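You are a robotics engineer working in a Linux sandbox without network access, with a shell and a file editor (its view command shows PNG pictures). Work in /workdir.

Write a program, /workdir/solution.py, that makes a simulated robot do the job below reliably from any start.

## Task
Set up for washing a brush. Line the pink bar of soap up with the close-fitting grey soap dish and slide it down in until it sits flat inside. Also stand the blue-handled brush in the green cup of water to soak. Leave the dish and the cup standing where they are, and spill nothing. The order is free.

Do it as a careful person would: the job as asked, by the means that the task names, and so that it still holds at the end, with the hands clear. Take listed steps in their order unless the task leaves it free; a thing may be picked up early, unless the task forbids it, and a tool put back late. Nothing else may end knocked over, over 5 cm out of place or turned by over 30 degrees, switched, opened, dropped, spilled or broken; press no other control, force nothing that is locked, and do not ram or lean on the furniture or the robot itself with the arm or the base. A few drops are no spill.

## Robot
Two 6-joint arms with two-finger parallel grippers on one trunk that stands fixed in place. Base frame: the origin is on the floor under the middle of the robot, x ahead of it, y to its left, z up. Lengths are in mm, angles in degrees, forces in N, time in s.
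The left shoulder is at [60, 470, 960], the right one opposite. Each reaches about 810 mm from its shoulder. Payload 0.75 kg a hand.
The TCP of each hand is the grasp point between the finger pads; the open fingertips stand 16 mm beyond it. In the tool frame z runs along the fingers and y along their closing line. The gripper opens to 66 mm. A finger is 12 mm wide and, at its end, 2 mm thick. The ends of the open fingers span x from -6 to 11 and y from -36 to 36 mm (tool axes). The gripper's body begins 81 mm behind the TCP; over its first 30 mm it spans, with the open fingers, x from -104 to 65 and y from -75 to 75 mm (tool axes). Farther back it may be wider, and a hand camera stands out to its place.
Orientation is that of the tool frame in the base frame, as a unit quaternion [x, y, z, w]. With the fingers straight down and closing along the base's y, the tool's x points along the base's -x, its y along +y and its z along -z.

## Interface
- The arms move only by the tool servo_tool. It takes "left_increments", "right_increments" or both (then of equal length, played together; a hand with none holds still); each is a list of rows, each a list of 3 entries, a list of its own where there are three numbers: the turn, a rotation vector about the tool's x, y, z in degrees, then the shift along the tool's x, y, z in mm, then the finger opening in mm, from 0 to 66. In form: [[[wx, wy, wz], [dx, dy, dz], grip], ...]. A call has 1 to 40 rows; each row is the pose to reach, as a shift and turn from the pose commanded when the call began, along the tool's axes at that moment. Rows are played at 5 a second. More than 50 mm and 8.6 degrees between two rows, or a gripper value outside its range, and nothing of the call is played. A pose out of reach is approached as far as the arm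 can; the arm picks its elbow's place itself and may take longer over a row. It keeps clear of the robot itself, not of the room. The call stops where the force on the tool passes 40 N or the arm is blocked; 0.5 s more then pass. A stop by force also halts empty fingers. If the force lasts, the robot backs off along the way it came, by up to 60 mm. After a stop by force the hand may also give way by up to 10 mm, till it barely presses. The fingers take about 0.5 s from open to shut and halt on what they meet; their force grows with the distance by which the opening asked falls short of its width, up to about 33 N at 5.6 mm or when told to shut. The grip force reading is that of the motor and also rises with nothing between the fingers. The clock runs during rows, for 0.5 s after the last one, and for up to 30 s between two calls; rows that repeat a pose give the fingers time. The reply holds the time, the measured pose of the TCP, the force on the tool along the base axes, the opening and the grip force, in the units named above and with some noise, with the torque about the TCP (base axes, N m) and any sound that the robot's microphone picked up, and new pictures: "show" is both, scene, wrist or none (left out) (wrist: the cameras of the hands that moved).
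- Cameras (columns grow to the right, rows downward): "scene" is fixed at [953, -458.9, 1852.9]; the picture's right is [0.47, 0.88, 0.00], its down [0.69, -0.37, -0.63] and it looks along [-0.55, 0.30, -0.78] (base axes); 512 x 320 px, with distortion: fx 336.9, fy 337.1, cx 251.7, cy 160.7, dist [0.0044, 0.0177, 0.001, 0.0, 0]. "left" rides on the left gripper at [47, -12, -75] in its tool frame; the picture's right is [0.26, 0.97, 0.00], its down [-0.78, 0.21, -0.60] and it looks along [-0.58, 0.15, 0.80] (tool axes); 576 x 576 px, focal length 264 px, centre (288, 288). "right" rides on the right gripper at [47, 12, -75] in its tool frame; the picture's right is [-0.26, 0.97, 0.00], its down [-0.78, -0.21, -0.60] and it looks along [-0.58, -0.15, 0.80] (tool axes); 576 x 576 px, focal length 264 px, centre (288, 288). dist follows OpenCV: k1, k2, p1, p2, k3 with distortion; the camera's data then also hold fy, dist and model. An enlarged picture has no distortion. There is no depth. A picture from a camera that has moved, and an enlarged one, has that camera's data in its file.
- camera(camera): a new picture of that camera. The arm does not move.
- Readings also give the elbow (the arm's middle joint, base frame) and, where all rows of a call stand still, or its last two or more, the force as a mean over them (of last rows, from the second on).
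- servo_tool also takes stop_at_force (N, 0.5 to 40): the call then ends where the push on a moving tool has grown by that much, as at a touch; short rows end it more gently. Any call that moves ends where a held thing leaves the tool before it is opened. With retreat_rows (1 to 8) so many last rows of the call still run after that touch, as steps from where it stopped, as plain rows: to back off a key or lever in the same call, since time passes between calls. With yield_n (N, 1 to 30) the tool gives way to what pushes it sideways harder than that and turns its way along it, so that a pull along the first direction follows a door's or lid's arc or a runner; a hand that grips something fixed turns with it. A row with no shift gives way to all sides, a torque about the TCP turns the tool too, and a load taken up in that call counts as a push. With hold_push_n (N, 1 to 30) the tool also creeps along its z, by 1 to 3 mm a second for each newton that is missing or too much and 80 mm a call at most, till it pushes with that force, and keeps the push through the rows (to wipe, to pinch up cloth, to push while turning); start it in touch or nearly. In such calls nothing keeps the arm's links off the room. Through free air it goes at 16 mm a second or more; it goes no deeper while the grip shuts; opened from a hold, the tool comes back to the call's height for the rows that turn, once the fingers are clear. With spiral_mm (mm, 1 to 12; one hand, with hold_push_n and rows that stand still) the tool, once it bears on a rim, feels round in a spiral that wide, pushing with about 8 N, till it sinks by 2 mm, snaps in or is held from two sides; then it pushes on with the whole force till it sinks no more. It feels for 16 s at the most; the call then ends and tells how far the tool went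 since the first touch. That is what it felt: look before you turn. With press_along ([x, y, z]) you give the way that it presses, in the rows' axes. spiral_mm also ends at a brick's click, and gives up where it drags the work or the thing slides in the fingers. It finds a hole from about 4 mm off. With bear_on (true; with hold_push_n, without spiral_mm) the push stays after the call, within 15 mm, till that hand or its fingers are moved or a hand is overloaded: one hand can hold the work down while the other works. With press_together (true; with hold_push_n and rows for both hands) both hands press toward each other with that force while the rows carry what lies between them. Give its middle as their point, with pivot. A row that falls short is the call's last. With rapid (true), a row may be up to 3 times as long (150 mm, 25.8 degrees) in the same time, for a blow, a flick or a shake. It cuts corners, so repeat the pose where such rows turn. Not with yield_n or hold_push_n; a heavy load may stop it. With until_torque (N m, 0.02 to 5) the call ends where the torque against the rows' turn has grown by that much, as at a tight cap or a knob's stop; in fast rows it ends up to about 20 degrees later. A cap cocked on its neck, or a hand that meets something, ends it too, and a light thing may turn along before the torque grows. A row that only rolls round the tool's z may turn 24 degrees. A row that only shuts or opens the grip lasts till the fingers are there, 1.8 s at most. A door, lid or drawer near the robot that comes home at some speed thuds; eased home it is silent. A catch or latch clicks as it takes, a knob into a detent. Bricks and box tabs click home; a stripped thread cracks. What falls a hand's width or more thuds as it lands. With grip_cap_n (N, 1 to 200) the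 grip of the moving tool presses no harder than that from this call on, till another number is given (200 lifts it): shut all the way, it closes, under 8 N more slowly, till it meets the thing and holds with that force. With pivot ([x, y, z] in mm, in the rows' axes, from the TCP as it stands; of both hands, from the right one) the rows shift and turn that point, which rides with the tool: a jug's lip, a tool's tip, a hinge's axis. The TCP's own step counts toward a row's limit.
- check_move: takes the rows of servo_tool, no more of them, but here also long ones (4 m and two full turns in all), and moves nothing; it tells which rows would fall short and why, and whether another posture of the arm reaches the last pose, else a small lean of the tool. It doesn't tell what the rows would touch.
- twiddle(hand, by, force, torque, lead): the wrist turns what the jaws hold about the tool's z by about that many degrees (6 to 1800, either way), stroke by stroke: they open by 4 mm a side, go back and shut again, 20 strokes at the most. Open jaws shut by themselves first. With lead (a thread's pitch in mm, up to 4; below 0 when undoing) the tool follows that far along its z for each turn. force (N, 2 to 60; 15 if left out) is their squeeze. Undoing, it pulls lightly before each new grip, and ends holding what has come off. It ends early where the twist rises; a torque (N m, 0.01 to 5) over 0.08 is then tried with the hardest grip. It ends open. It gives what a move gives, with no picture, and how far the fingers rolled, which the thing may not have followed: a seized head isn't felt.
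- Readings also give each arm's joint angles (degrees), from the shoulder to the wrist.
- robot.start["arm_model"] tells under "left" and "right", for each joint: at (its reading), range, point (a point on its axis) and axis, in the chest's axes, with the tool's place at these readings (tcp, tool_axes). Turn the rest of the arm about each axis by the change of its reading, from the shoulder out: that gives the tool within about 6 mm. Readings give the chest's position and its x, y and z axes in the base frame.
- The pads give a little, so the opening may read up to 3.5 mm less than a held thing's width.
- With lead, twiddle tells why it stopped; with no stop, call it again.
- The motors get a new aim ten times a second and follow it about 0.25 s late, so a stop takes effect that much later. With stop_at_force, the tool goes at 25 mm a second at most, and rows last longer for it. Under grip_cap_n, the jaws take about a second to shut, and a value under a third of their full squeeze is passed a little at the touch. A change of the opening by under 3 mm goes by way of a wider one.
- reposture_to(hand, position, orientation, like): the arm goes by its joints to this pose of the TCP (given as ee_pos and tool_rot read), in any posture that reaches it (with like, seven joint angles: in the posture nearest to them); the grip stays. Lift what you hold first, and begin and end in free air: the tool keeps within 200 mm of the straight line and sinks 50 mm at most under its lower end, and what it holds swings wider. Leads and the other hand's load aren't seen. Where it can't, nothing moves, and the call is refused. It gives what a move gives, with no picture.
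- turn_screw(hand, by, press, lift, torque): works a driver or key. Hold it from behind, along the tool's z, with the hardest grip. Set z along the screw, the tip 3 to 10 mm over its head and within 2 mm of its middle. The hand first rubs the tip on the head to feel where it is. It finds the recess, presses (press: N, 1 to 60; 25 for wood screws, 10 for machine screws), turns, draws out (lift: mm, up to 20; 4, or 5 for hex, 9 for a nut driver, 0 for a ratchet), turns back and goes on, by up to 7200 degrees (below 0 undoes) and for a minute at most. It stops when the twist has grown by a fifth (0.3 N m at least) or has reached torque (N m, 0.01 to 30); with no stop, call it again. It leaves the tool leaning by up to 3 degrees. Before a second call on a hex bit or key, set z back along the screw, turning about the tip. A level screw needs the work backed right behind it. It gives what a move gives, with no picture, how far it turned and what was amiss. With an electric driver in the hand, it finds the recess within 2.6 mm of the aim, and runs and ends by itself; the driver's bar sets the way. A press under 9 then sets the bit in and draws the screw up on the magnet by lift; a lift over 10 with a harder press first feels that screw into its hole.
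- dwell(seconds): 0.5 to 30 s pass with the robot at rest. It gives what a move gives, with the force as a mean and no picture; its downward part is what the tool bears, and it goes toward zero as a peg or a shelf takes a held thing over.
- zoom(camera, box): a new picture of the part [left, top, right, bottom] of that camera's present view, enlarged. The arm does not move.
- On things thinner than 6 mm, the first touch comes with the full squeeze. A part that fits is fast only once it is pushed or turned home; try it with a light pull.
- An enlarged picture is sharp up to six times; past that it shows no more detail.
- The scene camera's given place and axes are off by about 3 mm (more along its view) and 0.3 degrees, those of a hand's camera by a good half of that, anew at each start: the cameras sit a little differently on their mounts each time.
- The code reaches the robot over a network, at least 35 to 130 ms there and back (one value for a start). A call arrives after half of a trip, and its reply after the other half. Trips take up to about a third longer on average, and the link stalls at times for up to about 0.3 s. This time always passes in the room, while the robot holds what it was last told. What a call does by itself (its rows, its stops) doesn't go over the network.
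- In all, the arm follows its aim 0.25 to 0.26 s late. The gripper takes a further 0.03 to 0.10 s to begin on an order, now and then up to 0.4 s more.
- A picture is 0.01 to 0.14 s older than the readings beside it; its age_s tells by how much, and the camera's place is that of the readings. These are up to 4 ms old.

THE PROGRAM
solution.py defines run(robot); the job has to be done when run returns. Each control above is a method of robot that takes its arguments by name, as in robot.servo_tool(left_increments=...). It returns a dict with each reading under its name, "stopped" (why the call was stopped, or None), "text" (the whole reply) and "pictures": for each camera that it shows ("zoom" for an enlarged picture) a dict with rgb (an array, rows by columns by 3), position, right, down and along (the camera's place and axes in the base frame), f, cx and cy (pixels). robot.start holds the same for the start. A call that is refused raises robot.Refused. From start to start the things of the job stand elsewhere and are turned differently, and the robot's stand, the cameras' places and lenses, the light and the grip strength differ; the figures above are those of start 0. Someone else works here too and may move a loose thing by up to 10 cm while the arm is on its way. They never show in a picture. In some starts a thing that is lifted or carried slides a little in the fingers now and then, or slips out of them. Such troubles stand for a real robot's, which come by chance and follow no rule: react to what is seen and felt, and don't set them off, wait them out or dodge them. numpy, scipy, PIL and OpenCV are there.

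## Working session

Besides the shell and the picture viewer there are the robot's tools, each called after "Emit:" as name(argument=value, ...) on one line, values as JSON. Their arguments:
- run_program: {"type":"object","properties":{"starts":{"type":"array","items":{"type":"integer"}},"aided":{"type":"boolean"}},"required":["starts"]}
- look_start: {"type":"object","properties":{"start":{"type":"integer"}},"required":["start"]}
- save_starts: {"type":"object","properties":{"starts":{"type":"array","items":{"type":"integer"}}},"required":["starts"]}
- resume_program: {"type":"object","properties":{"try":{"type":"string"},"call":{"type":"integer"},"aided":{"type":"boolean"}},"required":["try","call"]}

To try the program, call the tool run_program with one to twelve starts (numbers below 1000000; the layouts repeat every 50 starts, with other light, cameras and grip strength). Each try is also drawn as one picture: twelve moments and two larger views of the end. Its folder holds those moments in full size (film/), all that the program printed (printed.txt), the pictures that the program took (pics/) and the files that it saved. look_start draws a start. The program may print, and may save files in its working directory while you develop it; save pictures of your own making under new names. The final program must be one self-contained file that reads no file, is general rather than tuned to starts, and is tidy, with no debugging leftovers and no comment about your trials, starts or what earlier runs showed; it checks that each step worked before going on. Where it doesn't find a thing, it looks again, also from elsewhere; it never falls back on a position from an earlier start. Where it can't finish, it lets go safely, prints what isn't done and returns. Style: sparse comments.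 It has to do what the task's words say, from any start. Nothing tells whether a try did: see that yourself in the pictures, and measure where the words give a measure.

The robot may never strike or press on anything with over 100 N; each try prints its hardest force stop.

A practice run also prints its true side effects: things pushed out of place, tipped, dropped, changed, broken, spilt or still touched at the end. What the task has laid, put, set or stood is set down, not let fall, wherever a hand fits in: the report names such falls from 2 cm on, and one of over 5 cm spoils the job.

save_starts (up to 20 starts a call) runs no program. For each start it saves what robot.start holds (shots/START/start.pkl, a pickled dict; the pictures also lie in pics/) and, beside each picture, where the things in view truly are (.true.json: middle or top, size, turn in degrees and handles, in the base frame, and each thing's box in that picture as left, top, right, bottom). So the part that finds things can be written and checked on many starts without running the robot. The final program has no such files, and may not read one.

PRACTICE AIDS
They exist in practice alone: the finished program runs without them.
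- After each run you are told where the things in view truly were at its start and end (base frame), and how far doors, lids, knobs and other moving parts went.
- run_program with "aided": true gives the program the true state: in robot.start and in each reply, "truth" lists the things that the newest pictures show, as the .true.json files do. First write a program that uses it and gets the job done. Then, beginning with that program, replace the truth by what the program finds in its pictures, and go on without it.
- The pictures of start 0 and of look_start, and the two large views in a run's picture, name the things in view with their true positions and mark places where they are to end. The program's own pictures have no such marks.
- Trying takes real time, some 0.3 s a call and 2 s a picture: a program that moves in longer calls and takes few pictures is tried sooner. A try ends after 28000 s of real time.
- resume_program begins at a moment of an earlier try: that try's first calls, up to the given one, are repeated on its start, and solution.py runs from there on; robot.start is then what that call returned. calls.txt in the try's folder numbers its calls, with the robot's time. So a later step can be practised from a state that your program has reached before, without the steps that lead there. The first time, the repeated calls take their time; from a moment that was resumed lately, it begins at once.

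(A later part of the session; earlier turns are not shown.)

```bash
cd /workdir && cat src/f_job.py
```

```text
# ---------------------------------------------------------------- the job

DETOUR = 6.0  # the strain that justifies laying a thing down to grip it anew
CRAMPED = 40.0  # the strain that justifies letting the fingers touch the dish
PUSH = 46.0  # how far a thing is pushed when the fingers cannot get at it
SURE = 0.65  # the merit from which a thing counts as seen
SLANTS = 0, -8, 8, -16, 16, -30, 30, -60, 60
TRIES = 12


def raised(T, height):
    return shift(0, 0, height) @ T


def excess(value, scale):
    return (np.maximum(value, 0) / scale) ** 2


class Job:
    def __init__(self, robot):
        self.robot = robot
        self.arms = [Arm(robot, "left"), Arm(robot, "right")]
        self.dish, self.cup = Dish(), Cup()
        self.soap, self.brush = Soap(self.dish), Brush(self.cup)
        self.things = [self.cup, self.dish, self.soap, self.brush]
        self.scene = View(robot.start["pictures"]["scene"])
        self.map = TableMap()

    # ------------------------------------------------------------ seeing

    def enlarge(self, pixel, width, beyond):
        size = np.minimum(np.array([1, 0.625]) * max(width, 86), self.scene.size)
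        corner = np.clip(pixel - size / 2, 0, self.scene.size - size)
        box = np.r_[corner, corner + size].round().astype(int).tolist()
        view = View(self.robot.zoom(camera="scene", box=box)["pictures"]["zoom"])
        for arm in self.arms:
            arm.hide_in(view, beyond)
        return view

    def zoom(self, point, width=400):
        return self.enlarge(self.scene.project(point), width / self.scene.mm_per_pixel(point), point)

    def sweep(self):
        """Enlarged pictures of the whole work area; they also go into the map."""
        middle = np.array([480, 0, TABLE])
        width = max(440 / self.scene.mm_per_pixel(middle), 86)
        stride = np.array([0.88, 0.53]) * width
        uv = self.scene.project(np.array(list(product(range(250, 760, 25), range(-550, 560, 25), [TABLE]))))
        uv = uv[self.scene.shows(uv) & (sample(self.scene.table, uv) > 0)]
        counts = np.ceil(np.ptp(uv, axis=0) / stride)
        first = (uv.min(0) + uv.max(0) - counts * stride) / 2
        cells, numbers = np.unique((uv - first) // stride, axis=0, return_counts=True)
        views = [self.enlarge(first + (cell + 0.5) * stride, width, middle) for cell in cells[numbers > 6]]
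        for view in views:
            self.map.add(view)
        return views

    def hand_view(self, arm):
        """The hand's picture, and whether it told where the hand truly is."""
        view = arm.picture()
        true = self.map.locate(view, arm.pose, arm.mount)
        if true is not None:
            arm.adjust_to(true)
        view.pose = arm.pose @ arm.mount
        return view, true is not None

    def may_lean(self, thing):
        return any(other.distance(carry(thing.pose, thing.points)).min() < 20 for other in self.others(thing))

    def others(self, *left_out):
        carried = [arm.load for arm in self.arms]
        return [thing for thing in self.things if thing.pose is not None and thing not in [*left_out, *carried]]

    def mask_cup(self, thing, view):
        """The cup is tall enough to hide the things on the table."""
        if thing is not self.cup and self.cup.pose is not None:
            points = carry(self.cup.pose, self.cup.upper_part)
            ahead = view.depth(points) > 5
            if ahead.any():
                view.hide(points[ahead])
        return view

    def confirm(self, thing, point):
        """Look closely round the point for the thing."""
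        for _ in range(2):
            view = self.mask_cup(thing, self.zoom(point))
            for arm in self.arms:
                if arm.load:
                    view.hide(carry(arm.pose @ inv(arm.grasp), arm.load.hull))
            found = thing.detect(view)
            if thing.pose is not None and thing.holder is None:
                found.append(thing.judge(view, thing.pose))
            merit, T = best_of(found)
            if merit < 0.3 or norm(thing.middle(T) - point) < 35:
                break
            point = thing.middle(T)
        if merit > SURE:
            thing.pose = T
        return merit > SURE

    def spot(self, thing, views):
        found = [item for view in views for item in thing.detect(self.mask_cup(thing, view))]
        found.sort(key=lambda item: -item[0])
        return any(self.confirm(thing, thing.middle(T)) for merit, T in found[:4] if merit > 0.2)

    def search(self, thing):
        """Look for the thing with the cameras of the free hands."""
        for arm in self.arms:
            if arm.load is None:
                for y in (330, 80):
                    self.travel(arm, shift(390, y * arm.side, 1110) @ turn("y", 195))
                    view, located = self.hand_view(arm)
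                    merit, T = best_of(thing.detect(self.mask_cup(thing, view)))
                    if merit > (SURE if located else 0.5):
                        thing.pose = T
                        self.park(arm)
                        return True
                self.park(arm)
        return False

    def find(self, thing, views=()):
        found = (thing.pose is not None and self.confirm(thing, thing.middle(thing.pose))
                 or self.spot(thing, views) or self.spot(thing, self.sweep()) or self.search(thing))
        if not found:
            thing.pose = None
        return found

    def find_in_holder(self, thing, views=()):
        view = self.zoom(thing.holder.middle(thing.holder.pose))
        T = thing.pose_in_holder([view, *views])
        if T is not None:
            thing.pose = T
        out_of_sight = view.shows(view.project(carry(thing.holder.pose, thing.holder.core))).mean() < 0.4
        return T is not None or out_of_sight and thing.pose is not None and thing.is_home()

    # ------------------------------------------------------------ planning

    def clearance(self, arm, q, gap, obstacles, carried=None):
        """The least distance of the arm, and of what it carries, from the table and the obstacles."""
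        tool = arm.frames(q)[2]
        tips = np.vstack([finger(gap, -1), finger(gap, 1)] + ([] if carried is None else [carried]))
        parts = [(carry(tool, tips), -6), (carry(tool, BODY), 3), (arm.links(q), 45)]
        least = np.inf
        for points, radius in parts:
            walls = np.minimum(790 - points[..., 0], 680 - np.abs(points[..., 1]))
            floor = points[..., 2] - TABLE + (28 if radius < 0 else 0)
            distances = [walls, floor] + [thing.distance(points) for thing in obstacles]
            least = np.minimum(least, np.min(distances, axis=(0, -1)) - radius)
        return least

    def strain(self, arm, poses, thing, left_out, rise):
        """How awkward it is to come down to each tool pose."""
        flat = poses.reshape(-1, 4, 4)
        total = np.zeros(len(flat))
        for share in (0, 0.33, 0.67, 1):
            usable = np.isfinite(total)
            q, lean = arm.solve(raised(flat[usable], share * rise))
            lean = lean / (1 + 2 * share)
            slack = arm.slack(q)[:, [0, 1, 3, 4, 5]].min(1)
            room = np.full(len(q), -1.0)
            fits = (lean < 16) & (slack > 3)
            room[fits] = self.clearance(arm, q[fits], thing.opening, self.others(thing, *left_out))
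            cost = (excess(lean, 3.5) + excess(60 - q[:, 2], 15) + excess(20 - slack, 10)
                    + excess(30 - room, 11) + excess(8 - room, 1.5))
            total[usable] = np.maximum(total[usable], np.where(room > 0, cost, np.inf))
        return total.reshape(poses.shape[:-2])

    def home_strain(self, arm, thing, grasps):
        poses = thing.homes()[:, None] @ grasps
        return self.strain(arm, poses, thing, thing.passable, thing.stages[0]) + thing.home_strain

    def hindrance(self):
        """For each home of the brush, how much its handle there would hinder setting the soap in."""
        soap, lying, costs = self.soap, self.brush.pose, []
        if self.dish.pose is None or soap.pose is not None and soap.is_home():
            return 0
        for pose in self.brush.standing():
            self.brush.pose = pose
            costs.append(min(self.home_strain(arm, soap, soap.grasps[SPOTS == 0]).min() for arm in self.arms))
        self.brush.pose = lying
        costs = np.minimum(costs, 100)
        return np.max([np.roll(costs, swing) for swing in range(-2, 3)], 0)[:, None] - costs.min()

    def room(self, thing, poses):
        return np.min([other.distance(carry(poses, thing.hull)) for other in self.others(thing)], axis=(0, -1))

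    def rests(self, thing):
        """Poses on the bare table where the thing can be laid."""
        places = np.array(list(product(range(280, 600, 35), range(-420, 421, 40), [TABLE + thing.rest])))
        poses = (shift(places)[:, None] @ turn("z", np.arange(0, 360, 20))).reshape(-1, 4, 4)
        room = np.minimum(self.room(thing, poses), self.map.room(carry(poses, thing.hull)).min(1) + 12)
        return poses[room > min(35, np.percentile(room, 95))]

    def onward(self, thing, rests):
        """The least strain of taking the thing home from each of the rests."""
        grasps, own_strain = thing.grasps[SPOTS == 0], thing.grasp_strain[SPOTS == 0]
        return np.min([self.strain(arm, rests[:, None] @ grasps, thing, [], 60)
                       + own_strain + self.home_strain(arm, thing, grasps).min(0) for arm in self.arms], axis=(0, 2))

    def easiest(self, thing, cost):
        """The arm and the number of the pose with the least cost."""
        if np.isinf(cost.min()):
            thing.blocked += 1
            raise Setback("it cannot be reached")
        a, g = np.unravel_index(cost.argmin(), cost.shape)
        return self.arms[a], g

    def taking(self, thing, left_out=()):
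        poses = thing.pose @ thing.grasps
        return np.array([self.strain(arm, poses, thing, left_out, 70) for arm in self.arms]) + thing.grasp_strain

    def choose_grasp(self, thing):
        taking = np.minimum(self.taking(thing), self.taking(thing, thing.passable) + CRAMPED)
        cost = taking + [self.home_strain(arm, thing, thing.grasps).min(0) for arm in self.arms]
        if cost.min() > taking.min() + DETOUR:
            rests = self.rests(thing)
            onward = self.onward(thing, rests)[:, None] + DETOUR
            for arm, direct, first in zip(self.arms, cost, taking):
                usable = first < taking.min() + DETOUR
                laying = self.strain(arm, rests[:, None] @ thing.grasps[usable], thing, [], 60)
                direct[usable] = np.minimum(direct[usable], first[usable] + (laying + onward).min(0))
        arm, g = self.easiest(thing, cost)
        return arm, thing.grasps[g]

    def choose_rest(self, arm, thing, onward=True):
        """Where to lay the load, and the strain; one that has turned in the fingers goes down at a slant."""
        rests = self.rests(thing)
        for slant in SLANTS:
            tilted = turn("y", slant)
            poses = rests @ raised(tilted, thing.hull[:, 2].min() - carry(tilted, thing.hull)[:, 2].min())
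            cost = self.strain(arm, poses @ arm.grasp, thing, [], 60) + abs(slant) / 2
            if np.isfinite(cost.min()):
                cost += norm(rests[:, :3, 3] - arm.pose[:3, 3], axis=1) / 400
                if onward:
                    cost += self.onward(thing, rests)
                return poses[cost.argmin()], cost.min()
        return None, np.inf

    def choose_stroke(self, thing):
        """Tool poses that take shut fingertips behind the thing and push it to where it is nearer and has more room."""
        ways = turn("z", heading(thing.pose[:3, 0]) + thing.pushes)[:, :3, 0]
        ends = shift(PUSH * ways) @ thing.pose
        far = np.min([norm(ends[:, :3, 3] - arm.shoulder, axis=1) for arm in self.arms], 0)
        room = self.room(thing, ends)
        way = ways[(np.maximum(far, 560) / 3 + excess(40 - room, 8) + excess(-room, 2)).argmin()]
        behind = (thing.hull @ thing.pose[:3, :3].T @ way).min()
        run = np.linspace(behind - (32 if self.may_lean(thing) else 9), behind + PUSH, 40)
        points = [*thing.middle(thing.pose)[:2], TABLE + 12] + np.outer(run, way)
        points[:, 2] = TABLE + np.clip(40 - thing.holder.distance(points), 1.5 * thing.rest, 37)
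        tools = (turn("z", np.arange(0, 180, 15))[:, None] @ thing.grasps[SPOTS == 0]).reshape(-1, 4, 4)
        strokes = shift(points) @ tools[:, None]
        cost = [self.strain(arm, strokes[:, [0, -1]], thing, thing.passable, 60).max(1) for arm in self.arms]
        arm, g = self.easiest(thing, cost + excess(angle(tools[:, :3, 2], -UP), 15))
        return arm, strokes[g]

    # ------------------------------------------------------------ moving

    def travel(self, arm, T):
        """Go to the pose T by the lowest way that keeps clear of everything."""
        goal = arm.joints_for(T)
        carried = carry(inv(arm.grasp), arm.load.hull) if arm.load else None
        best, most = None, -np.inf
        for rise, drop in sorted(product((0, 25, 60, 110, 170, 240), (0, 25, 60, 110, 170)), key=sum):
            path = arm.path(goal, rise, drop)
            room = self.clearance(arm, path, arm.gap, self.others(), carried)
            spare = min(room.min() - min(room[0], room[-1], 35), room[20:-20].min() - (20 if arm.load else 35))
            if spare > most:
                best, most = path, spare
            if spare > -2:
                break
        arm.follow(best)
        arm.settle(goal, 5, 2)

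    def back_off(self, arm):
        """Rise out of the work, opening the fingers if they hold nothing."""
        if arm.load is None and arm.grip == 0:
            arm.set_grip(min(arm.gap + 14, 66))
        lowest = carry(arm.pose @ inv(arm.grasp), arm.load.hull)[:, 2].min() if arm.load else arm.pose[2, 3] - 16
        height = (115 if arm.load is self.brush else 42) + TABLE - lowest
        if height > 5:
            arm.move(raised(arm.pose, height), tries=0)

    def park(self, arm):
        if np.abs(arm.readings - PARKED).max() > 5:
            if arm.pose[2, 3] < 1100 or abs(arm.q[3]) > 30:
                self.travel(arm, arm.frames(PARKED)[2])
            arm.reposture(PARKED)
        if arm.grip != 66:
            arm.set_grip(66)

    def descend(self, arm, sight, stages, within):
        """Come down in stages, looking and correcting at each; `sight` tells the pose to reach."""
        goal = sight()
        for height in stages:
            for _ in range(3):
                arm.move(raised(goal, height))
                goal = sight()
                if norm(arm.miss(raised(goal, height))[:2]) < within:
                    break
        return goal

    # ------------------------------------------------------------ handling

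    def track(self, thing, views, leeway, firm):
        views = [self.mask_cup(thing, view) for view in views]
        for reach in (10, 28):
            T, support, visible = thing.fit(views, thing.pose, leeway, reach)
            if visible < 0.2:
                return
            if support > firm:
                thing.pose = T
                return
        raise Setback(f"the {thing.name} is not where it was")

    def look_at(self, arm, thing):
        wrist, located = self.hand_view(arm)
        views = [wrist, self.zoom(thing.middle(thing.pose))] if located else [wrist]
        if self.may_lean(thing):
            self.track(thing, views, LOOSE, 0.5)
            thing.pose = thing.with_roll(wrist, thing.pose)
        else:
            thing.pose = shift(*thing.pose[:2, 3], TABLE + thing.rest) @ turn("z", heading(thing.pose[:3, 0]))
            self.track(thing, views, LYING if located else LOOSE * [0.3, 0.3, 1, 1, 1, 1], thing.firm)
        if max(thing.merit(view, thing.pose) for view in views) < 0.1:
            raise Setback("it looks different from close by")

    def approach(self, thing):
        arm, grasp = self.choose_grasp(thing)
        self.park(self.arms[arm is self.arms[0]])
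        if arm.grip != thing.opening:
            arm.set_grip(thing.opening)
        self.travel(arm, raised(thing.pose @ grasp, 85))
        return arm, grasp

    def pick(self, thing):
        def sight():
            self.look_at(arm, thing)
            return thing.pose @ grasp

        arm, grasp = self.approach(thing)
        crowded = self.may_lean(thing)
        if crowded:
            self.look_at(arm, thing)
            arm, grasp = self.approach(thing)
        goal = self.descend(arm, sight, (thing.rest + 18,), 2.5)
        arm.move(goal, step=8, tries=1)
        goal = sight()
        if arm.miss(goal)[2] < -3 and not crowded:
            arm.move(goal, step=8, tries=0)
        if norm(arm.miss(goal) @ thing.pose[:3, :3] / thing.play) > 1:
            raise Setback("the fingers did not get round it")
        arm.set_grip(0)
        if not thing.widths[0] < arm.gap < thing.widths[1] + (0 if crowded else 5):
            raise Setback("the fingers missed it or caught something else too")
        arm.load, arm.grasp = thing, inv(thing.pose) @ arm.pose
        arm.move(raised(arm.pose, TABLE + thing.rest + 42 - min(thing.pose[2, 3], TABLE + 40)), tries=0)
        return arm

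    def look_at_load(self, arm):
        """Measure how the load sits in the fingers; returns views in which it is masked."""
        thing = arm.load
        wrist, located = self.hand_view(arm)
        guess = arm.pose @ inv(arm.grasp)
        scene = self.zoom(guess[:3, 3] + guess[:3, 0] * (thing is self.brush) * 90, 520)
        views = [wrist] if thing is self.soap else [scene] + [wrist] * located
        T, support, _ = thing.fit(views, guess, GRIPPED, 16)
        if support > 0.35:
            arm.grasp = inv(thing.with_roll(wrist, T)) @ arm.pose
        thing.pose = arm.pose @ inv(arm.grasp)
        for view in (wrist, scene):
            view.hide(carry(thing.pose, thing.points))
        return [scene, wrist] if located else views

    def release(self, arm, goal):
        """Fingers that part widely inside the dish can jam in it, so see that the load has stayed behind."""
        thing, held = arm.load, arm.gap
        for parting in thing.partings:
            arm.move(goal, step=5, tries=1)
            thing.pose, arm.load = arm.pose @ inv(arm.grasp), None
            arm.set_grip(held + parting)
            closing = arm.pose[:3, 1]
            away = -arm.pose[:3, 2] if abs(thing.pose[2, 0]) > 0.7 else UP - closing * closing[2]
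            arm.move(shift(68 * away) @ arm.pose, tries=0)
            wrist, located = self.hand_view(arm)
            if thing.fit([wrist], arm.pose @ inv(arm.grasp), GRIPPED)[1] < 0.6:
                break
        return [wrist] * located

    def lay_down(self, arm, rest):
        def sight():
            self.look_at_load(arm)
            return rest @ arm.grasp

        if rest is None:
            raise Setback("there is no place to lay it")
        self.travel(arm, raised(rest @ arm.grasp, 42))
        self.release(arm, self.descend(arm, sight, (15,), 8))

    def place(self, arm):
        thing = arm.load
        self.look_at_load(arm)
        self.confirm(thing.holder, thing.holder.middle(thing.holder.pose))
        cost = self.home_strain(arm, thing, arm.grasp[None])[:, 0]
        if cost.min() > DETOUR:
            rest, other_cost = self.choose_rest(arm, thing)
            if other_cost + DETOUR < cost.min():
                return self.lay_down(arm, rest)
        if np.isinf(cost.min()):
            raise Setback(f"the {thing.holder.name} cannot be reached")

        def sight():
            self.track(thing.holder, self.look_at_load(arm), LYING, thing.holder.firm)
            return thing.homes()[cost.argmin()] @ arm.grasp

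        self.travel(arm, raised(thing.homes()[cost.argmin()] @ arm.grasp, thing.stages[0]))
        goal = self.descend(arm, sight, thing.stages[1:], 2 if thing is self.soap else 5)
        self.find_in_holder(thing, self.release(arm, goal))

    def tip_flat(self, soap):
        """The bar can come to rest on its rounded edge; a touch on its higher side tips it flat."""
        cost = np.array([self.strain(arm, soap.touches(), soap, [self.dish], 60) for arm in self.arms])
        arm, g = self.easiest(soap, cost + soap.grasp_strain[SPOTS == 0])

        def sight():
            self.look_at(arm, soap)
            return soap.touches()[g]

        self.travel(arm, raised(soap.touches()[g], 60))
        goal = self.descend(arm, sight, (15,), 2)
        if not soap.is_home():
            arm.set_grip(0)
            arm.move(goal, step=3, tries=1)
            arm.move(raised(arm.pose, 30), step=4, tries=0)

    def rake(self, thing):
        def sight():
            self.hand_view(arm)
            return stroke[0]

        arm, stroke = self.choose_stroke(thing)
        thing.blocked = min(thing.blocked, 1)
        self.travel(arm, raised(stroke[0], 70))
        self.descend(arm, sight, (40,), 4)
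        arm.set_grip(0)
        arm.move(stroke[0], step=8)
        arm.follow([arm.joints_for(T) for T in stroke], step=4)

    def attempt(self, thing):
        if thing.pose is None or thing.holder.pose is None:
            thing.tries += 3
            raise Setback(f"it or the {thing.holder.name} is not to be seen")
        if thing is self.soap and thing.tries % 3:
            if thing.is_inside():
                return self.tip_flat(thing)
            if thing.is_beside(10 if self.taking(thing).min() < CRAMPED else 25):
                return self.rake(thing)
        if thing.blocked > 1 and thing.tries % 3:
            return self.rake(thing)
        if thing is self.brush:
            thing.home_strain = self.hindrance()
        arm = self.pick(thing)
        for _ in range(2):
            try:
                return self.place(arm)
            except Setback as setback:
                if arm.load is None:
                    raise
                print(f"Coming in afresh with the {thing.name}: {setback}.")
                self.back_off(arm)
                if not self.find(thing.holder):
                    raise
        self.place(arm)

    def clear(self, arm):
        """Lay down what the hand holds and take the hand out of the way."""
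        for _ in range(4):
            try:
                self.back_off(arm)
                if arm.load:
                    self.lay_down(arm, self.choose_rest(arm, arm.load, onward=False)[0])
                return self.park(arm)
            except Setback as setback:
                print(f"The {arm.name} hand is not clear yet: {setback}.")

    def survey(self):
        """Find everything; returns the things that are not home yet."""
        views = []
        if not self.map.weight.any():
            views = self.sweep()
            for arm in self.arms:
                self.hand_view(arm)
        for holder in (self.cup, self.dish):
            self.find(holder, views)
        left = []
        for thing in (self.soap, self.brush):
            if thing.holder.pose is None or not self.find_in_holder(thing):
                self.find(thing, views)
                left.append(thing)
            elif not thing.is_home():
                left.append(thing)
        return left

    def work(self):
        left = [self.soap, self.brush]
        for _ in range(3 * TRIES):
            for arm in self.arms:
                self.clear(arm)
            try:
                left = self.survey()
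                thing = min(left, key=lambda thing: (thing.tries // 8, thing.blocked), default=None)
                if thing is None or thing.tries >= TRIES or any(arm.load for arm in self.arms):
                    break
                thing.tries += 1
                print(f"Working on the {thing.name}.")
                self.attempt(thing)
            except Setback as setback:
                print(f"Setback: {setback}.")
        return left


def run(robot):
    left = Job(robot).work()
    for thing in left:
        print(f"Not done: the {thing.name} is not in the {thing.holder.name}.")
    if not left:
        print("Done: the soap lies in the dish and the brush stands in the cup.")
```

```bash
cd /workdir && cat src/d_map.py src/e_arm.py
```

```text
# ---------------------------------------------------------------- the table as a map

def specks(view, grid):
    """The fine marks on the bare table as seen from straight above, and where they are valid."""
    solid = morph(np.minimum.reduce(view.tone) < 0.55, cv2.MORPH_OPEN, 5)
    solid |= morph(Soap.colour(*view.tone), cv2.MORPH_OPEN, 21)
    solid = morph(solid, cv2.MORPH_CLOSE, 15) | view.hidden | (1 - view.table)
    uv = view.project(grid)
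    du, dv = np.gradient(uv, axis=0), np.gradient(uv, axis=1)
    area = np.abs(du[..., 0] * dv[..., 1] - du[..., 1] * dv[..., 0])
    sharp = area > 0.4 * np.maximum(norm(du, axis=-1), norm(dv, axis=-1))
    valid = (sharp & (sample(1 - morph(solid, cv2.MORPH_DILATE, 9), uv) > 0)).astype(np.float32)
    image = sample(np.log(blur(view.rgb, 0.6) + 8), uv) * valid[..., None]
    fine, wide = (blur(image, sigma) / (blur(valid, sigma)[..., None] + 1e-4) for sigma in (1, 5))
    marks = (fine - wide) * valid[..., None]
    return np.tanh((2 * marks - marks.mean(2, keepdims=True)) / 0.06), valid


class TableMap:
    """The table's marks at 1 mm a pixel."""
    CORNER, SIZE, WINDOW = np.array([130, -720]), np.array([800, 1440]), 560
    LEEWAY = np.array([4, 4, 4, 10, 10, 8.0])

    def __init__(self):
        cells = np.moveaxis(np.indices(self.SIZE), 0, -1) + self.CORNER
        self.grid = np.dstack([cells, np.full(self.SIZE, TABLE)])
        self.total = np.zeros(self.grid.shape, np.float32)
        self.weight = np.zeros(self.SIZE, np.float32)

    def window(self, middle):
        i, j = np.clip(middle[:2] - self.CORNER - self.WINDOW / 2, 0, self.SIZE - self.WINDOW).astype(int)
        return np.s_[i:i + self.WINDOW, j:j + self.WINDOW]

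    def add(self, view):
        window = self.window(view.on_plane(view.size / 2, TABLE))
        marks, valid = specks(view, self.grid[window])
        weight = valid * blur(valid, 3) ** 4
        self.total[window] += marks * weight[..., None]
        self.weight[window] += weight

    def room(self, points):
        """How far the points lie inside the bare part of the table."""
        depth = cv2.distanceTransform(morph(self.weight > 0, cv2.MORPH_CLOSE, 11), cv2.DIST_L2, 3)
        return sample(depth, (points[..., :2] - self.CORNER)[..., ::-1])

    def matches(self, view, window, search, half, least):
        """Pixels of the view, the map's points that look like them, and the likeness."""
        grid = self.grid[window]
        marks, valid = specks(view, grid)
        valid = morph(valid, cv2.MORPH_ERODE, 7)
        corners = cv2.cornerMinEigenVal(marks.mean(2) + (marks[..., 0] - marks[..., 2]) / 2, 9, 3) * valid
        peaks = np.argwhere((corners == cv2.dilate(corners, np.ones((17, 17)))) & (corners > 2e-3))
        pad, side = search + half, 2 * half + 1
        border = (pad, pad), (pad, pad), (0, 0)
        marks = np.pad(marks * valid[..., None], border)
        known = np.pad(self.total[window] / (self.weight[window][..., None] + 1e-6), border)
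        energy = cv2.boxFilter((known * known).sum(2), -1, (side, side), normalize=False)[half:, half:]
        found = []
        for i, j in peaks[np.argsort(-corners[tuple(peaks.T)])][:120]:
            patch = marks[i + search:i + search + side, j + search:j + search + side]
            score = cv2.matchTemplate(known[i:i + 2 * pad + 1, j:j + 2 * pad + 1], patch, cv2.TM_CCORR)
            score /= np.sqrt((energy[i:i + 2 * search + 1, j:j + 2 * search + 1] + 2) * (patch * patch).sum())
            u, v = np.unravel_index(score.argmax(), score.shape)
            if score[u, v] > least and min(u, v) > 0 and max(u, v) < 2 * search:
                moved = [u + peak_offset(*score[u - 1:u + 2, v]), v + peak_offset(*score[u, v - 1:v + 2])]
                found.append([*view.project(grid[i, j]), *(grid[i, j, :2] + moved - search), score[u, v]])
        found = np.reshape(found, (-1, 5))
        return found[:, :2], found[:, 2:4], found[:, 4]

    def locate(self, view, tool, mount):
        """The tool's true pose from the picture of its camera, or None if the picture doesn't tell."""
        ahead = view.on_plane(view.size * [0.5, 0.3], TABLE) - view.pose[:3, 3]
        window = self.window(view.pose[:3, 3] + ahead * min(1, 250 / norm(ahead[:2])))

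        def misses(x):
            view.pose = nudge(tool, x) @ mount
            return (view.on_plane(pixels, TABLE)[:, :2] - points).ravel() * 2

        pixels, points, likeness = self.matches(view, window, 50, 20, 0.3)
        if len(pixels) < 4:
            return None
        r = misses(np.zeros(6)).reshape(-1, 2) / 3
        J = np.stack([misses(step).reshape(-1, 2) / 3 - r for step in np.eye(6)], -1) * self.LEEWAY
        trios = np.random.default_rng(0).integers(len(r), size=(1500, 3))
        A, b = J[trios].reshape(-1, 6, 6), r[trios].reshape(-1, 6, 1)
        At = np.swapaxes(A, 1, 2)
        y = -np.linalg.solve(At @ A + np.eye(6), At @ b)[..., 0]
        left = norm(r + np.einsum("nij,kj->kni", J, y), axis=-1)
        best = (np.exp(-(left / 2.3) ** 2) @ likeness - 0.05 * (y * y).sum(1)).argmax()
        pixels, points = pixels[left[best] < 3.3], points[left[best] < 3.3]
        x = robust_fit(misses, self.LEEWAY, y[best] * self.LEEWAY, scale=4)[0]
        for search, half in ((6, 12), (3, 9)):
            view.pose = nudge(tool, x) @ mount
            pixels, points, _ = self.matches(view, window, search, half, 0.55)
            if len(pixels) < 6:
                return None
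            x, doubt = robust_fit(misses, self.LEEWAY, x)
        agreeing = (norm(misses(x).reshape(-1, 2), axis=1) < 2).sum()
        return nudge(tool, x) if agreeing >= 8 and doubt[3:].max() < 2 else None


# ---------------------------------------------------------------- arms

UPPER_ARM, FOREARM, HAND = np.array([59.55, 0, 300]), np.array([0, 0, 300.0]), 199.7
JOINT_LIMITS = np.array([[-110, -80, 25, -165, 12, -172], [110, 68, 165, 165, 123, 172]])
PARKED = np.array([0, -19.8, 90.7, 0, 109.1, 0])
RAIL = np.array([*product((-20, 22), np.linspace(-75, 75, 9), (-81, -97, -113)),
                 *product((-20, 22), (-35, 35), [-135])])
BRACKET = np.array([[x, y, z] for y in (-23, 0, 23)
                    for x, z in ((-104, -93), (-83, -101), (-62, -110), (-118, -122), (-30, -120), (-85, -138))])
CAMERA = np.array(list(product((44, 64), (-22, 22), (-73, -92))))
BODY = np.vstack([RAIL, BRACKET, CAMERA])
# The open fingers' edges as the camera sees them, projected on the plane of the tips.
NEAR_FINGER = np.array([[4.4, 46.4], [8.9, 33], [-1.4, 33], [-19.4, 39.1]])
FAR_FINGER = np.array([[4.3, 51.4], [8.9, 33], [-1.4, 33], [-20.7, 46.1]])


def finger(gap, side):
    sections = (16, 5.2, 2), (4, 7.6, 7), (-9, 10.2, 12.5), (-29, 14.2, 22), (-48, 21, 38), (-78, 20, 40)
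    return np.array([[3 + s * half, side * (gap / 2 + t * thick), z]
                     for z, half, thick in sections for s in (-1, 1) for t in (0, 1)])


class Arm:
    """`readings` and `aim` are joint angles as read and commanded; with `offsets` they become the true ones, `q`."""

    def __init__(self, robot, name):
        self.robot, self.name = robot, name
        self.side = 1 if name == "left" else -1
        self.signs = np.array([-1, 1, 1, -1, 1, -1]) if name == "left" else np.ones(6)
        self.offsets, self.displacement, self.drift = np.zeros(6), np.zeros(3), np.zeros((2, 6))
        self.grip, self.load, self.grasp = 66.0, None, None
        self.reach = 580.0
        self.read(robot.start)
        self.aim = self.readings - self.lag(self.q).mean(0)
        self.mount = self.calibrate(View(robot.start["pictures"][name]))

    def read(self, reply):
        self.readings = np.array(reply[self.name + "_joint angles"])[[0, 1, 3, 4, 5, 6]] * self.signs
        self.gap = reply[self.name + "_finger_gap"]

    @property
    def q(self):
        return self.readings + self.offsets

    @property
    def shoulder(self):
        return self.displacement + [60, 470 * self.side, 960]

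    @property
    def pose(self):
        return self.frames(self.q)[2]

    def frames(self, q):
        q = np.moveaxis(q, -1, 0)
        elbow = shift(self.shoulder) @ turn("z", q[0]) @ turn("y", q[1]) @ shift(UPPER_ARM)
        wrist = elbow @ turn("y", q[2]) @ shift(FOREARM)
        return elbow, wrist, wrist @ turn("z", q[3]) @ turn("y", q[4]) @ turn("z", q[5]) @ shift(0, 0, HAND)

    def adjust_to(self, true):
        """Explain the tool's true pose by offsets of the joints and of the shoulder's place in the map."""
        def misses(x):
            return 20 * change_between(shift(x[6:]) @ self.frames(self.q + x[:6])[2], true)

        x = robust_fit(misses, np.array([0.6, 0.6, 0.8, 2, 2, 2, 5, 5, 2]), scale=1e3)[0]
        self.offsets, self.displacement = self.offsets + x[:6], self.displacement + x[6:]

    def slack(self, q):
        """How far each joint is from its limits."""
        return np.minimum(q - self.offsets - JOINT_LIMITS[0], JOINT_LIMITS[1] + self.offsets - q)

    def bend_to(self, points, link):
        """The first three joint angles that bring the end of `link`, fixed to the forearm, to the points."""
        def pitch(v):
            return np.degrees(np.arctan2(v[..., 0], v[..., 2]))

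        p = points - self.shoulder
        out = np.sqrt(np.maximum(p[..., 0] ** 2 + p[..., 1] ** 2 - link[..., 1] ** 2, 1))
        a, b = norm(UPPER_ARM), np.hypot(link[..., 0], link[..., 2])
        bend = np.degrees(np.arccos(np.clip((out ** 2 + p[..., 2] ** 2 - a * a - b * b) / (2 * a * b), -1, 1)))
        elbow = np.maximum(bend + pitch(UPPER_ARM) - pitch(link), 31)
        end = UPPER_ARM + (turn("y", elbow)[..., :3, :3] @ link[..., None])[..., 0]
        return np.stack([heading(p) - np.degrees(np.arctan2(link[..., 1], out)),
                         np.degrees(np.arctan2(out, p[..., 2])) - pitch(end), elbow], -1)

    def solve(self, T):
        """Joint angles for tool poses, and how far the tool has to lean about its pads to reach them."""
        pads, length = T @ shift(0, 0, 10), HAND + 10
        out, z = pads[..., :3, 3] - self.shoulder, pads[..., :3, 2]
        far = norm(out, axis=-1)
        cos = (far * far + length * length - self.reach ** 2) / (2 * far * length)
        lean = np.maximum(angle(out, z) - np.degrees(np.arccos(np.clip(cos, -1, 1))), 0)
        axis = np.cross(z, out)
        axis *= (lean / (norm(axis, axis=-1) + 1e-9))[..., None]
        lift = np.minimum(lean, 16)[..., None] * 0.4 * UP
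        wrist = nudge(pads, np.concatenate([axis, lift], -1)) @ shift(0, 0, -length)
        q = self.bend_to(wrist[..., :3, 3], FOREARM)
        M = turn("y", -q[..., 1] - q[..., 2]) @ turn("z", -q[..., 0]) @ wrist
        rest = np.stack([np.arctan2(M[..., 1, 2], M[..., 0, 2]), np.arccos(np.clip(M[..., 2, 2], -1, 1)),
                         np.arctan2(M[..., 2, 1], -M[..., 2, 0])], -1)
        return np.concatenate([q, np.degrees(rest)], -1), np.where(cos < 1, lean, 90)

    def joints_for(self, T):
        q, lean = self.solve(T)
        if lean > 35 or self.slack(q).min() < 0:
            raise Setback("a pose is out of reach")
        return q

    def miss(self, T):
        """How far the fingers are from where they would be at the pose T."""
        return (self.frames(self.joints_for(T))[2] - self.pose)[:3] @ [3, 0, 10, 1]

    def path(self, goal, rise=0.0, drop=0.0):
        """Joint angles along a way that rises, runs straight while the wrist turns, and drops to the goal."""
        a, b = self.frames(np.array([self.q, goal]))[2][:, :3, 3]
        t = np.linspace(0, 1, 61)[:, None]
        points = np.vstack([a + rise * UP * t[:-1:3], (a + rise * UP) * (1 - t) + (b + drop * UP) * t,
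                            b + drop * UP * (1 - t[3::3])])
        wrist = self.q[3:] + np.r_[np.zeros(20), t[:, 0], np.ones(20)][:, None] * (goal - self.q)[3:]
        link = FOREARM + (turn("z", wrist[:, 0]) @ turn("y", wrist[:, 1]))[:, :3, 2] * HAND
        return np.hstack([self.bend_to(points, link), wrist])

    def lag(self, q):
        """Where friction and weight leave the joints, against their aim, after turning down and up."""
        _, wrist, tool = (norm(T[:2, 3] - self.shoulder[:2]) for T in self.frames(q))
        return self.drift + [[0.15, 0.4 + 0.003 * wrist + 0.0017 * tool, 0.95, 0.27, 0.27, 0.27],
                             [-0.15, 0.2, -0.15, -0.27, -0.27, -0.27]]

    def send(self, aims):
        base = inv(self.frames(self.aim)[2])
        steps = [change_between(np.eye(4), base @ T) for T in self.frames(aims)[2]]
        rows = [[step[:3].tolist(), step[3:].tolist(), float(self.grip)] for step in steps]
        self.command(self.robot.servo_tool, aims[-1], **{self.name + "_increments": rows}, show="none")

    def command(self, control, aim, **arguments):
        try:
            reply = control(**arguments)
        except self.robot.Refused as refusal:
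            raise Setback(f"a move was refused ({refusal})")
        self.read(reply)
        self.aim = aim
        if reply["stopped"]:
            self.drift[:] = 0
            self.aim = self.readings - self.lag(self.q).mean(0)
            if self.q[2] < 56:  # the straighter the elbow, the more the joints' friction reads as a force
                self.reach = max(self.reach - 7, 560)
        if self.load and self.gap < self.load.widths[0]:
            self.load = None
            raise Setback("it slipped out")
        if reply["stopped"]:
            raise Setback(f"the arm stopped ({reply['stopped']})")

    def follow(self, path, step=25.0):
        """Run along joint angles, leading each joint by its lag."""
        aims, at, way = [self.aim], self.q, np.zeros(6, int)
        for q in path:
            moving = np.abs(q - at) > 0.06
            way = np.where(moving, q > at, way)
            at = np.where(moving, q, at)
            aims.append(np.where(moving, q - self.offsets - self.lag(q)[way, range(6)], aims[-1]))
        aims, moved = np.array(aims), at != self.q
        poses = self.frames(aims)[2]
        strides = np.array([change_between(A, B) for A, B in zip(poses, poses[1:])])
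        run = np.r_[0, np.cumsum(np.maximum(norm(strides[:, :3], axis=1) / 6.5, norm(strides[:, 3:], axis=1) / step))]
        marks = np.linspace(0, run[-1], int(run[-1]) + 2)
        last = marks[-1] - marks[-2]
        marks = np.r_[marks[1:-1], run[-1] - last * np.array([0.4, 0.1, 0, 0])]
        rows = np.column_stack([np.interp(marks, run, column) for column in aims.T])
        for part in np.array_split(rows, len(rows) // 25 + 1):
            self.send(part)
        surprise = self.readings - self.aim - self.lag(self.q)[way, range(6)]
        self.drift[way, range(6)] += 0.7 * np.clip(surprise, -0.8, 0.8) * moved

    def settle(self, goal, within, tries):
        for _ in range(tries):
            miss = change_between(self.pose, self.frames(goal)[2])
            if max(norm(miss[:3]), norm(miss[3:])) < within:
                break
            self.follow(self.path(goal))

    def move(self, T, step=12.0, tries=2):
        """Go straight to the pose T nearby."""
        goal = self.joints_for(T)
        if np.abs(goal - self.q).max() > 60:
            raise Setback("the wrist would have to flip")
        self.follow(self.path(goal), step)
        self.settle(goal, 1.6, tries)

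    def set_grip(self, grip):
        self.grip = grip
        self.send(np.tile(self.aim, (5, 1)))

    def reposture(self, aim):
        """Go by the joints, after which the aim is known exactly."""
        T = self.frames(aim)[2]
        self.drift[:] = 0
        self.command(self.robot.reposture_to, aim, hand=self.name, position=(T[:3, 3] - self.displacement).tolist(),
                     orientation=Rotation.from_matrix(T[:3, :3]).as_quat().tolist(),
                     like=np.insert(aim * self.signs, 2, 0).tolist())

    def links(self, q):
        """Points on the axis of the wrist and the forearm."""
        elbow, wrist, tool = self.frames(q)
        forearm = np.linspace(wrist[..., :3, 3], elbow[..., :3, 3], 6, axis=-2)
        return np.concatenate([carry(tool, np.array([[0, 0, -160.0]])), forearm], -2)

    def hide_in(self, view, beyond):
        """Mark the parts of this arm that lie in front of the point `beyond`."""
        cube = np.array(list(product((-32, 32), repeat=3)))
        links = self.links(self.q)[:, None] + cube
        parts = [carry(self.pose, part) for part in (finger(self.gap, -1), finger(self.gap, 1), RAIL, BRACKET, CAMERA)]
        for part in parts + [np.vstack(links[:2]), np.vstack(links[1:])]:
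            if view.depth(part.mean(0)) < view.depth(beyond):
                view.hide(part)

    def picture(self):
        view = View(self.robot.camera(camera=self.name)["pictures"][self.name])
        view.pose = self.pose @ self.mount
        for side in (-1, 1):
            for part in (finger(self.gap, side)[:16], finger(self.gap, side)[12:]):
                view.hide(carry(self.pose, part))
        return view

    def calibrate(self, view):
        """The camera's pose on the hand, from the open fingertips in its picture."""
        view.pose = inv(self.pose) @ view.pose
        view.pose[:3, 3] = 47.1, -12.5 * self.side, -75.9
        points, normals = [], []
        for corners, side in ((NEAR_FINGER, -self.side), (FAR_FINGER, self.side)):
            corners = np.column_stack([corners * [1, side], np.full(4, 15.5)])
            uv = view.project(corners)
            for k in range(3):
                normal = (uv[k + 1] - uv[k])[::-1] * [1, -1]
                points += list(np.linspace(corners[k], corners[k + 1], 12)[2:-2])
                normals += [normal / norm(normal) * np.sign(normal @ (uv[k] - uv.mean(0)))] * 8
        points, normals = np.array(points), np.array(normals)

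        def misses(x):
            return ((view.project(points - x) - edges) * normals).sum(1)

        x = np.zeros(3)
        for reach in (14, 4):
            edges = find_edges(-view.tone[1], view.project(points - x), normals, reach)[0]
            x = robust_fit(misses, np.ones(3), x, scale=reach / 4)[0]
        agreeing = (np.abs(misses(x)) < 1.5).mean()
        return shift(x) @ view.pose if agreeing > 0.7 and norm(x) < 9 else view.pose
```

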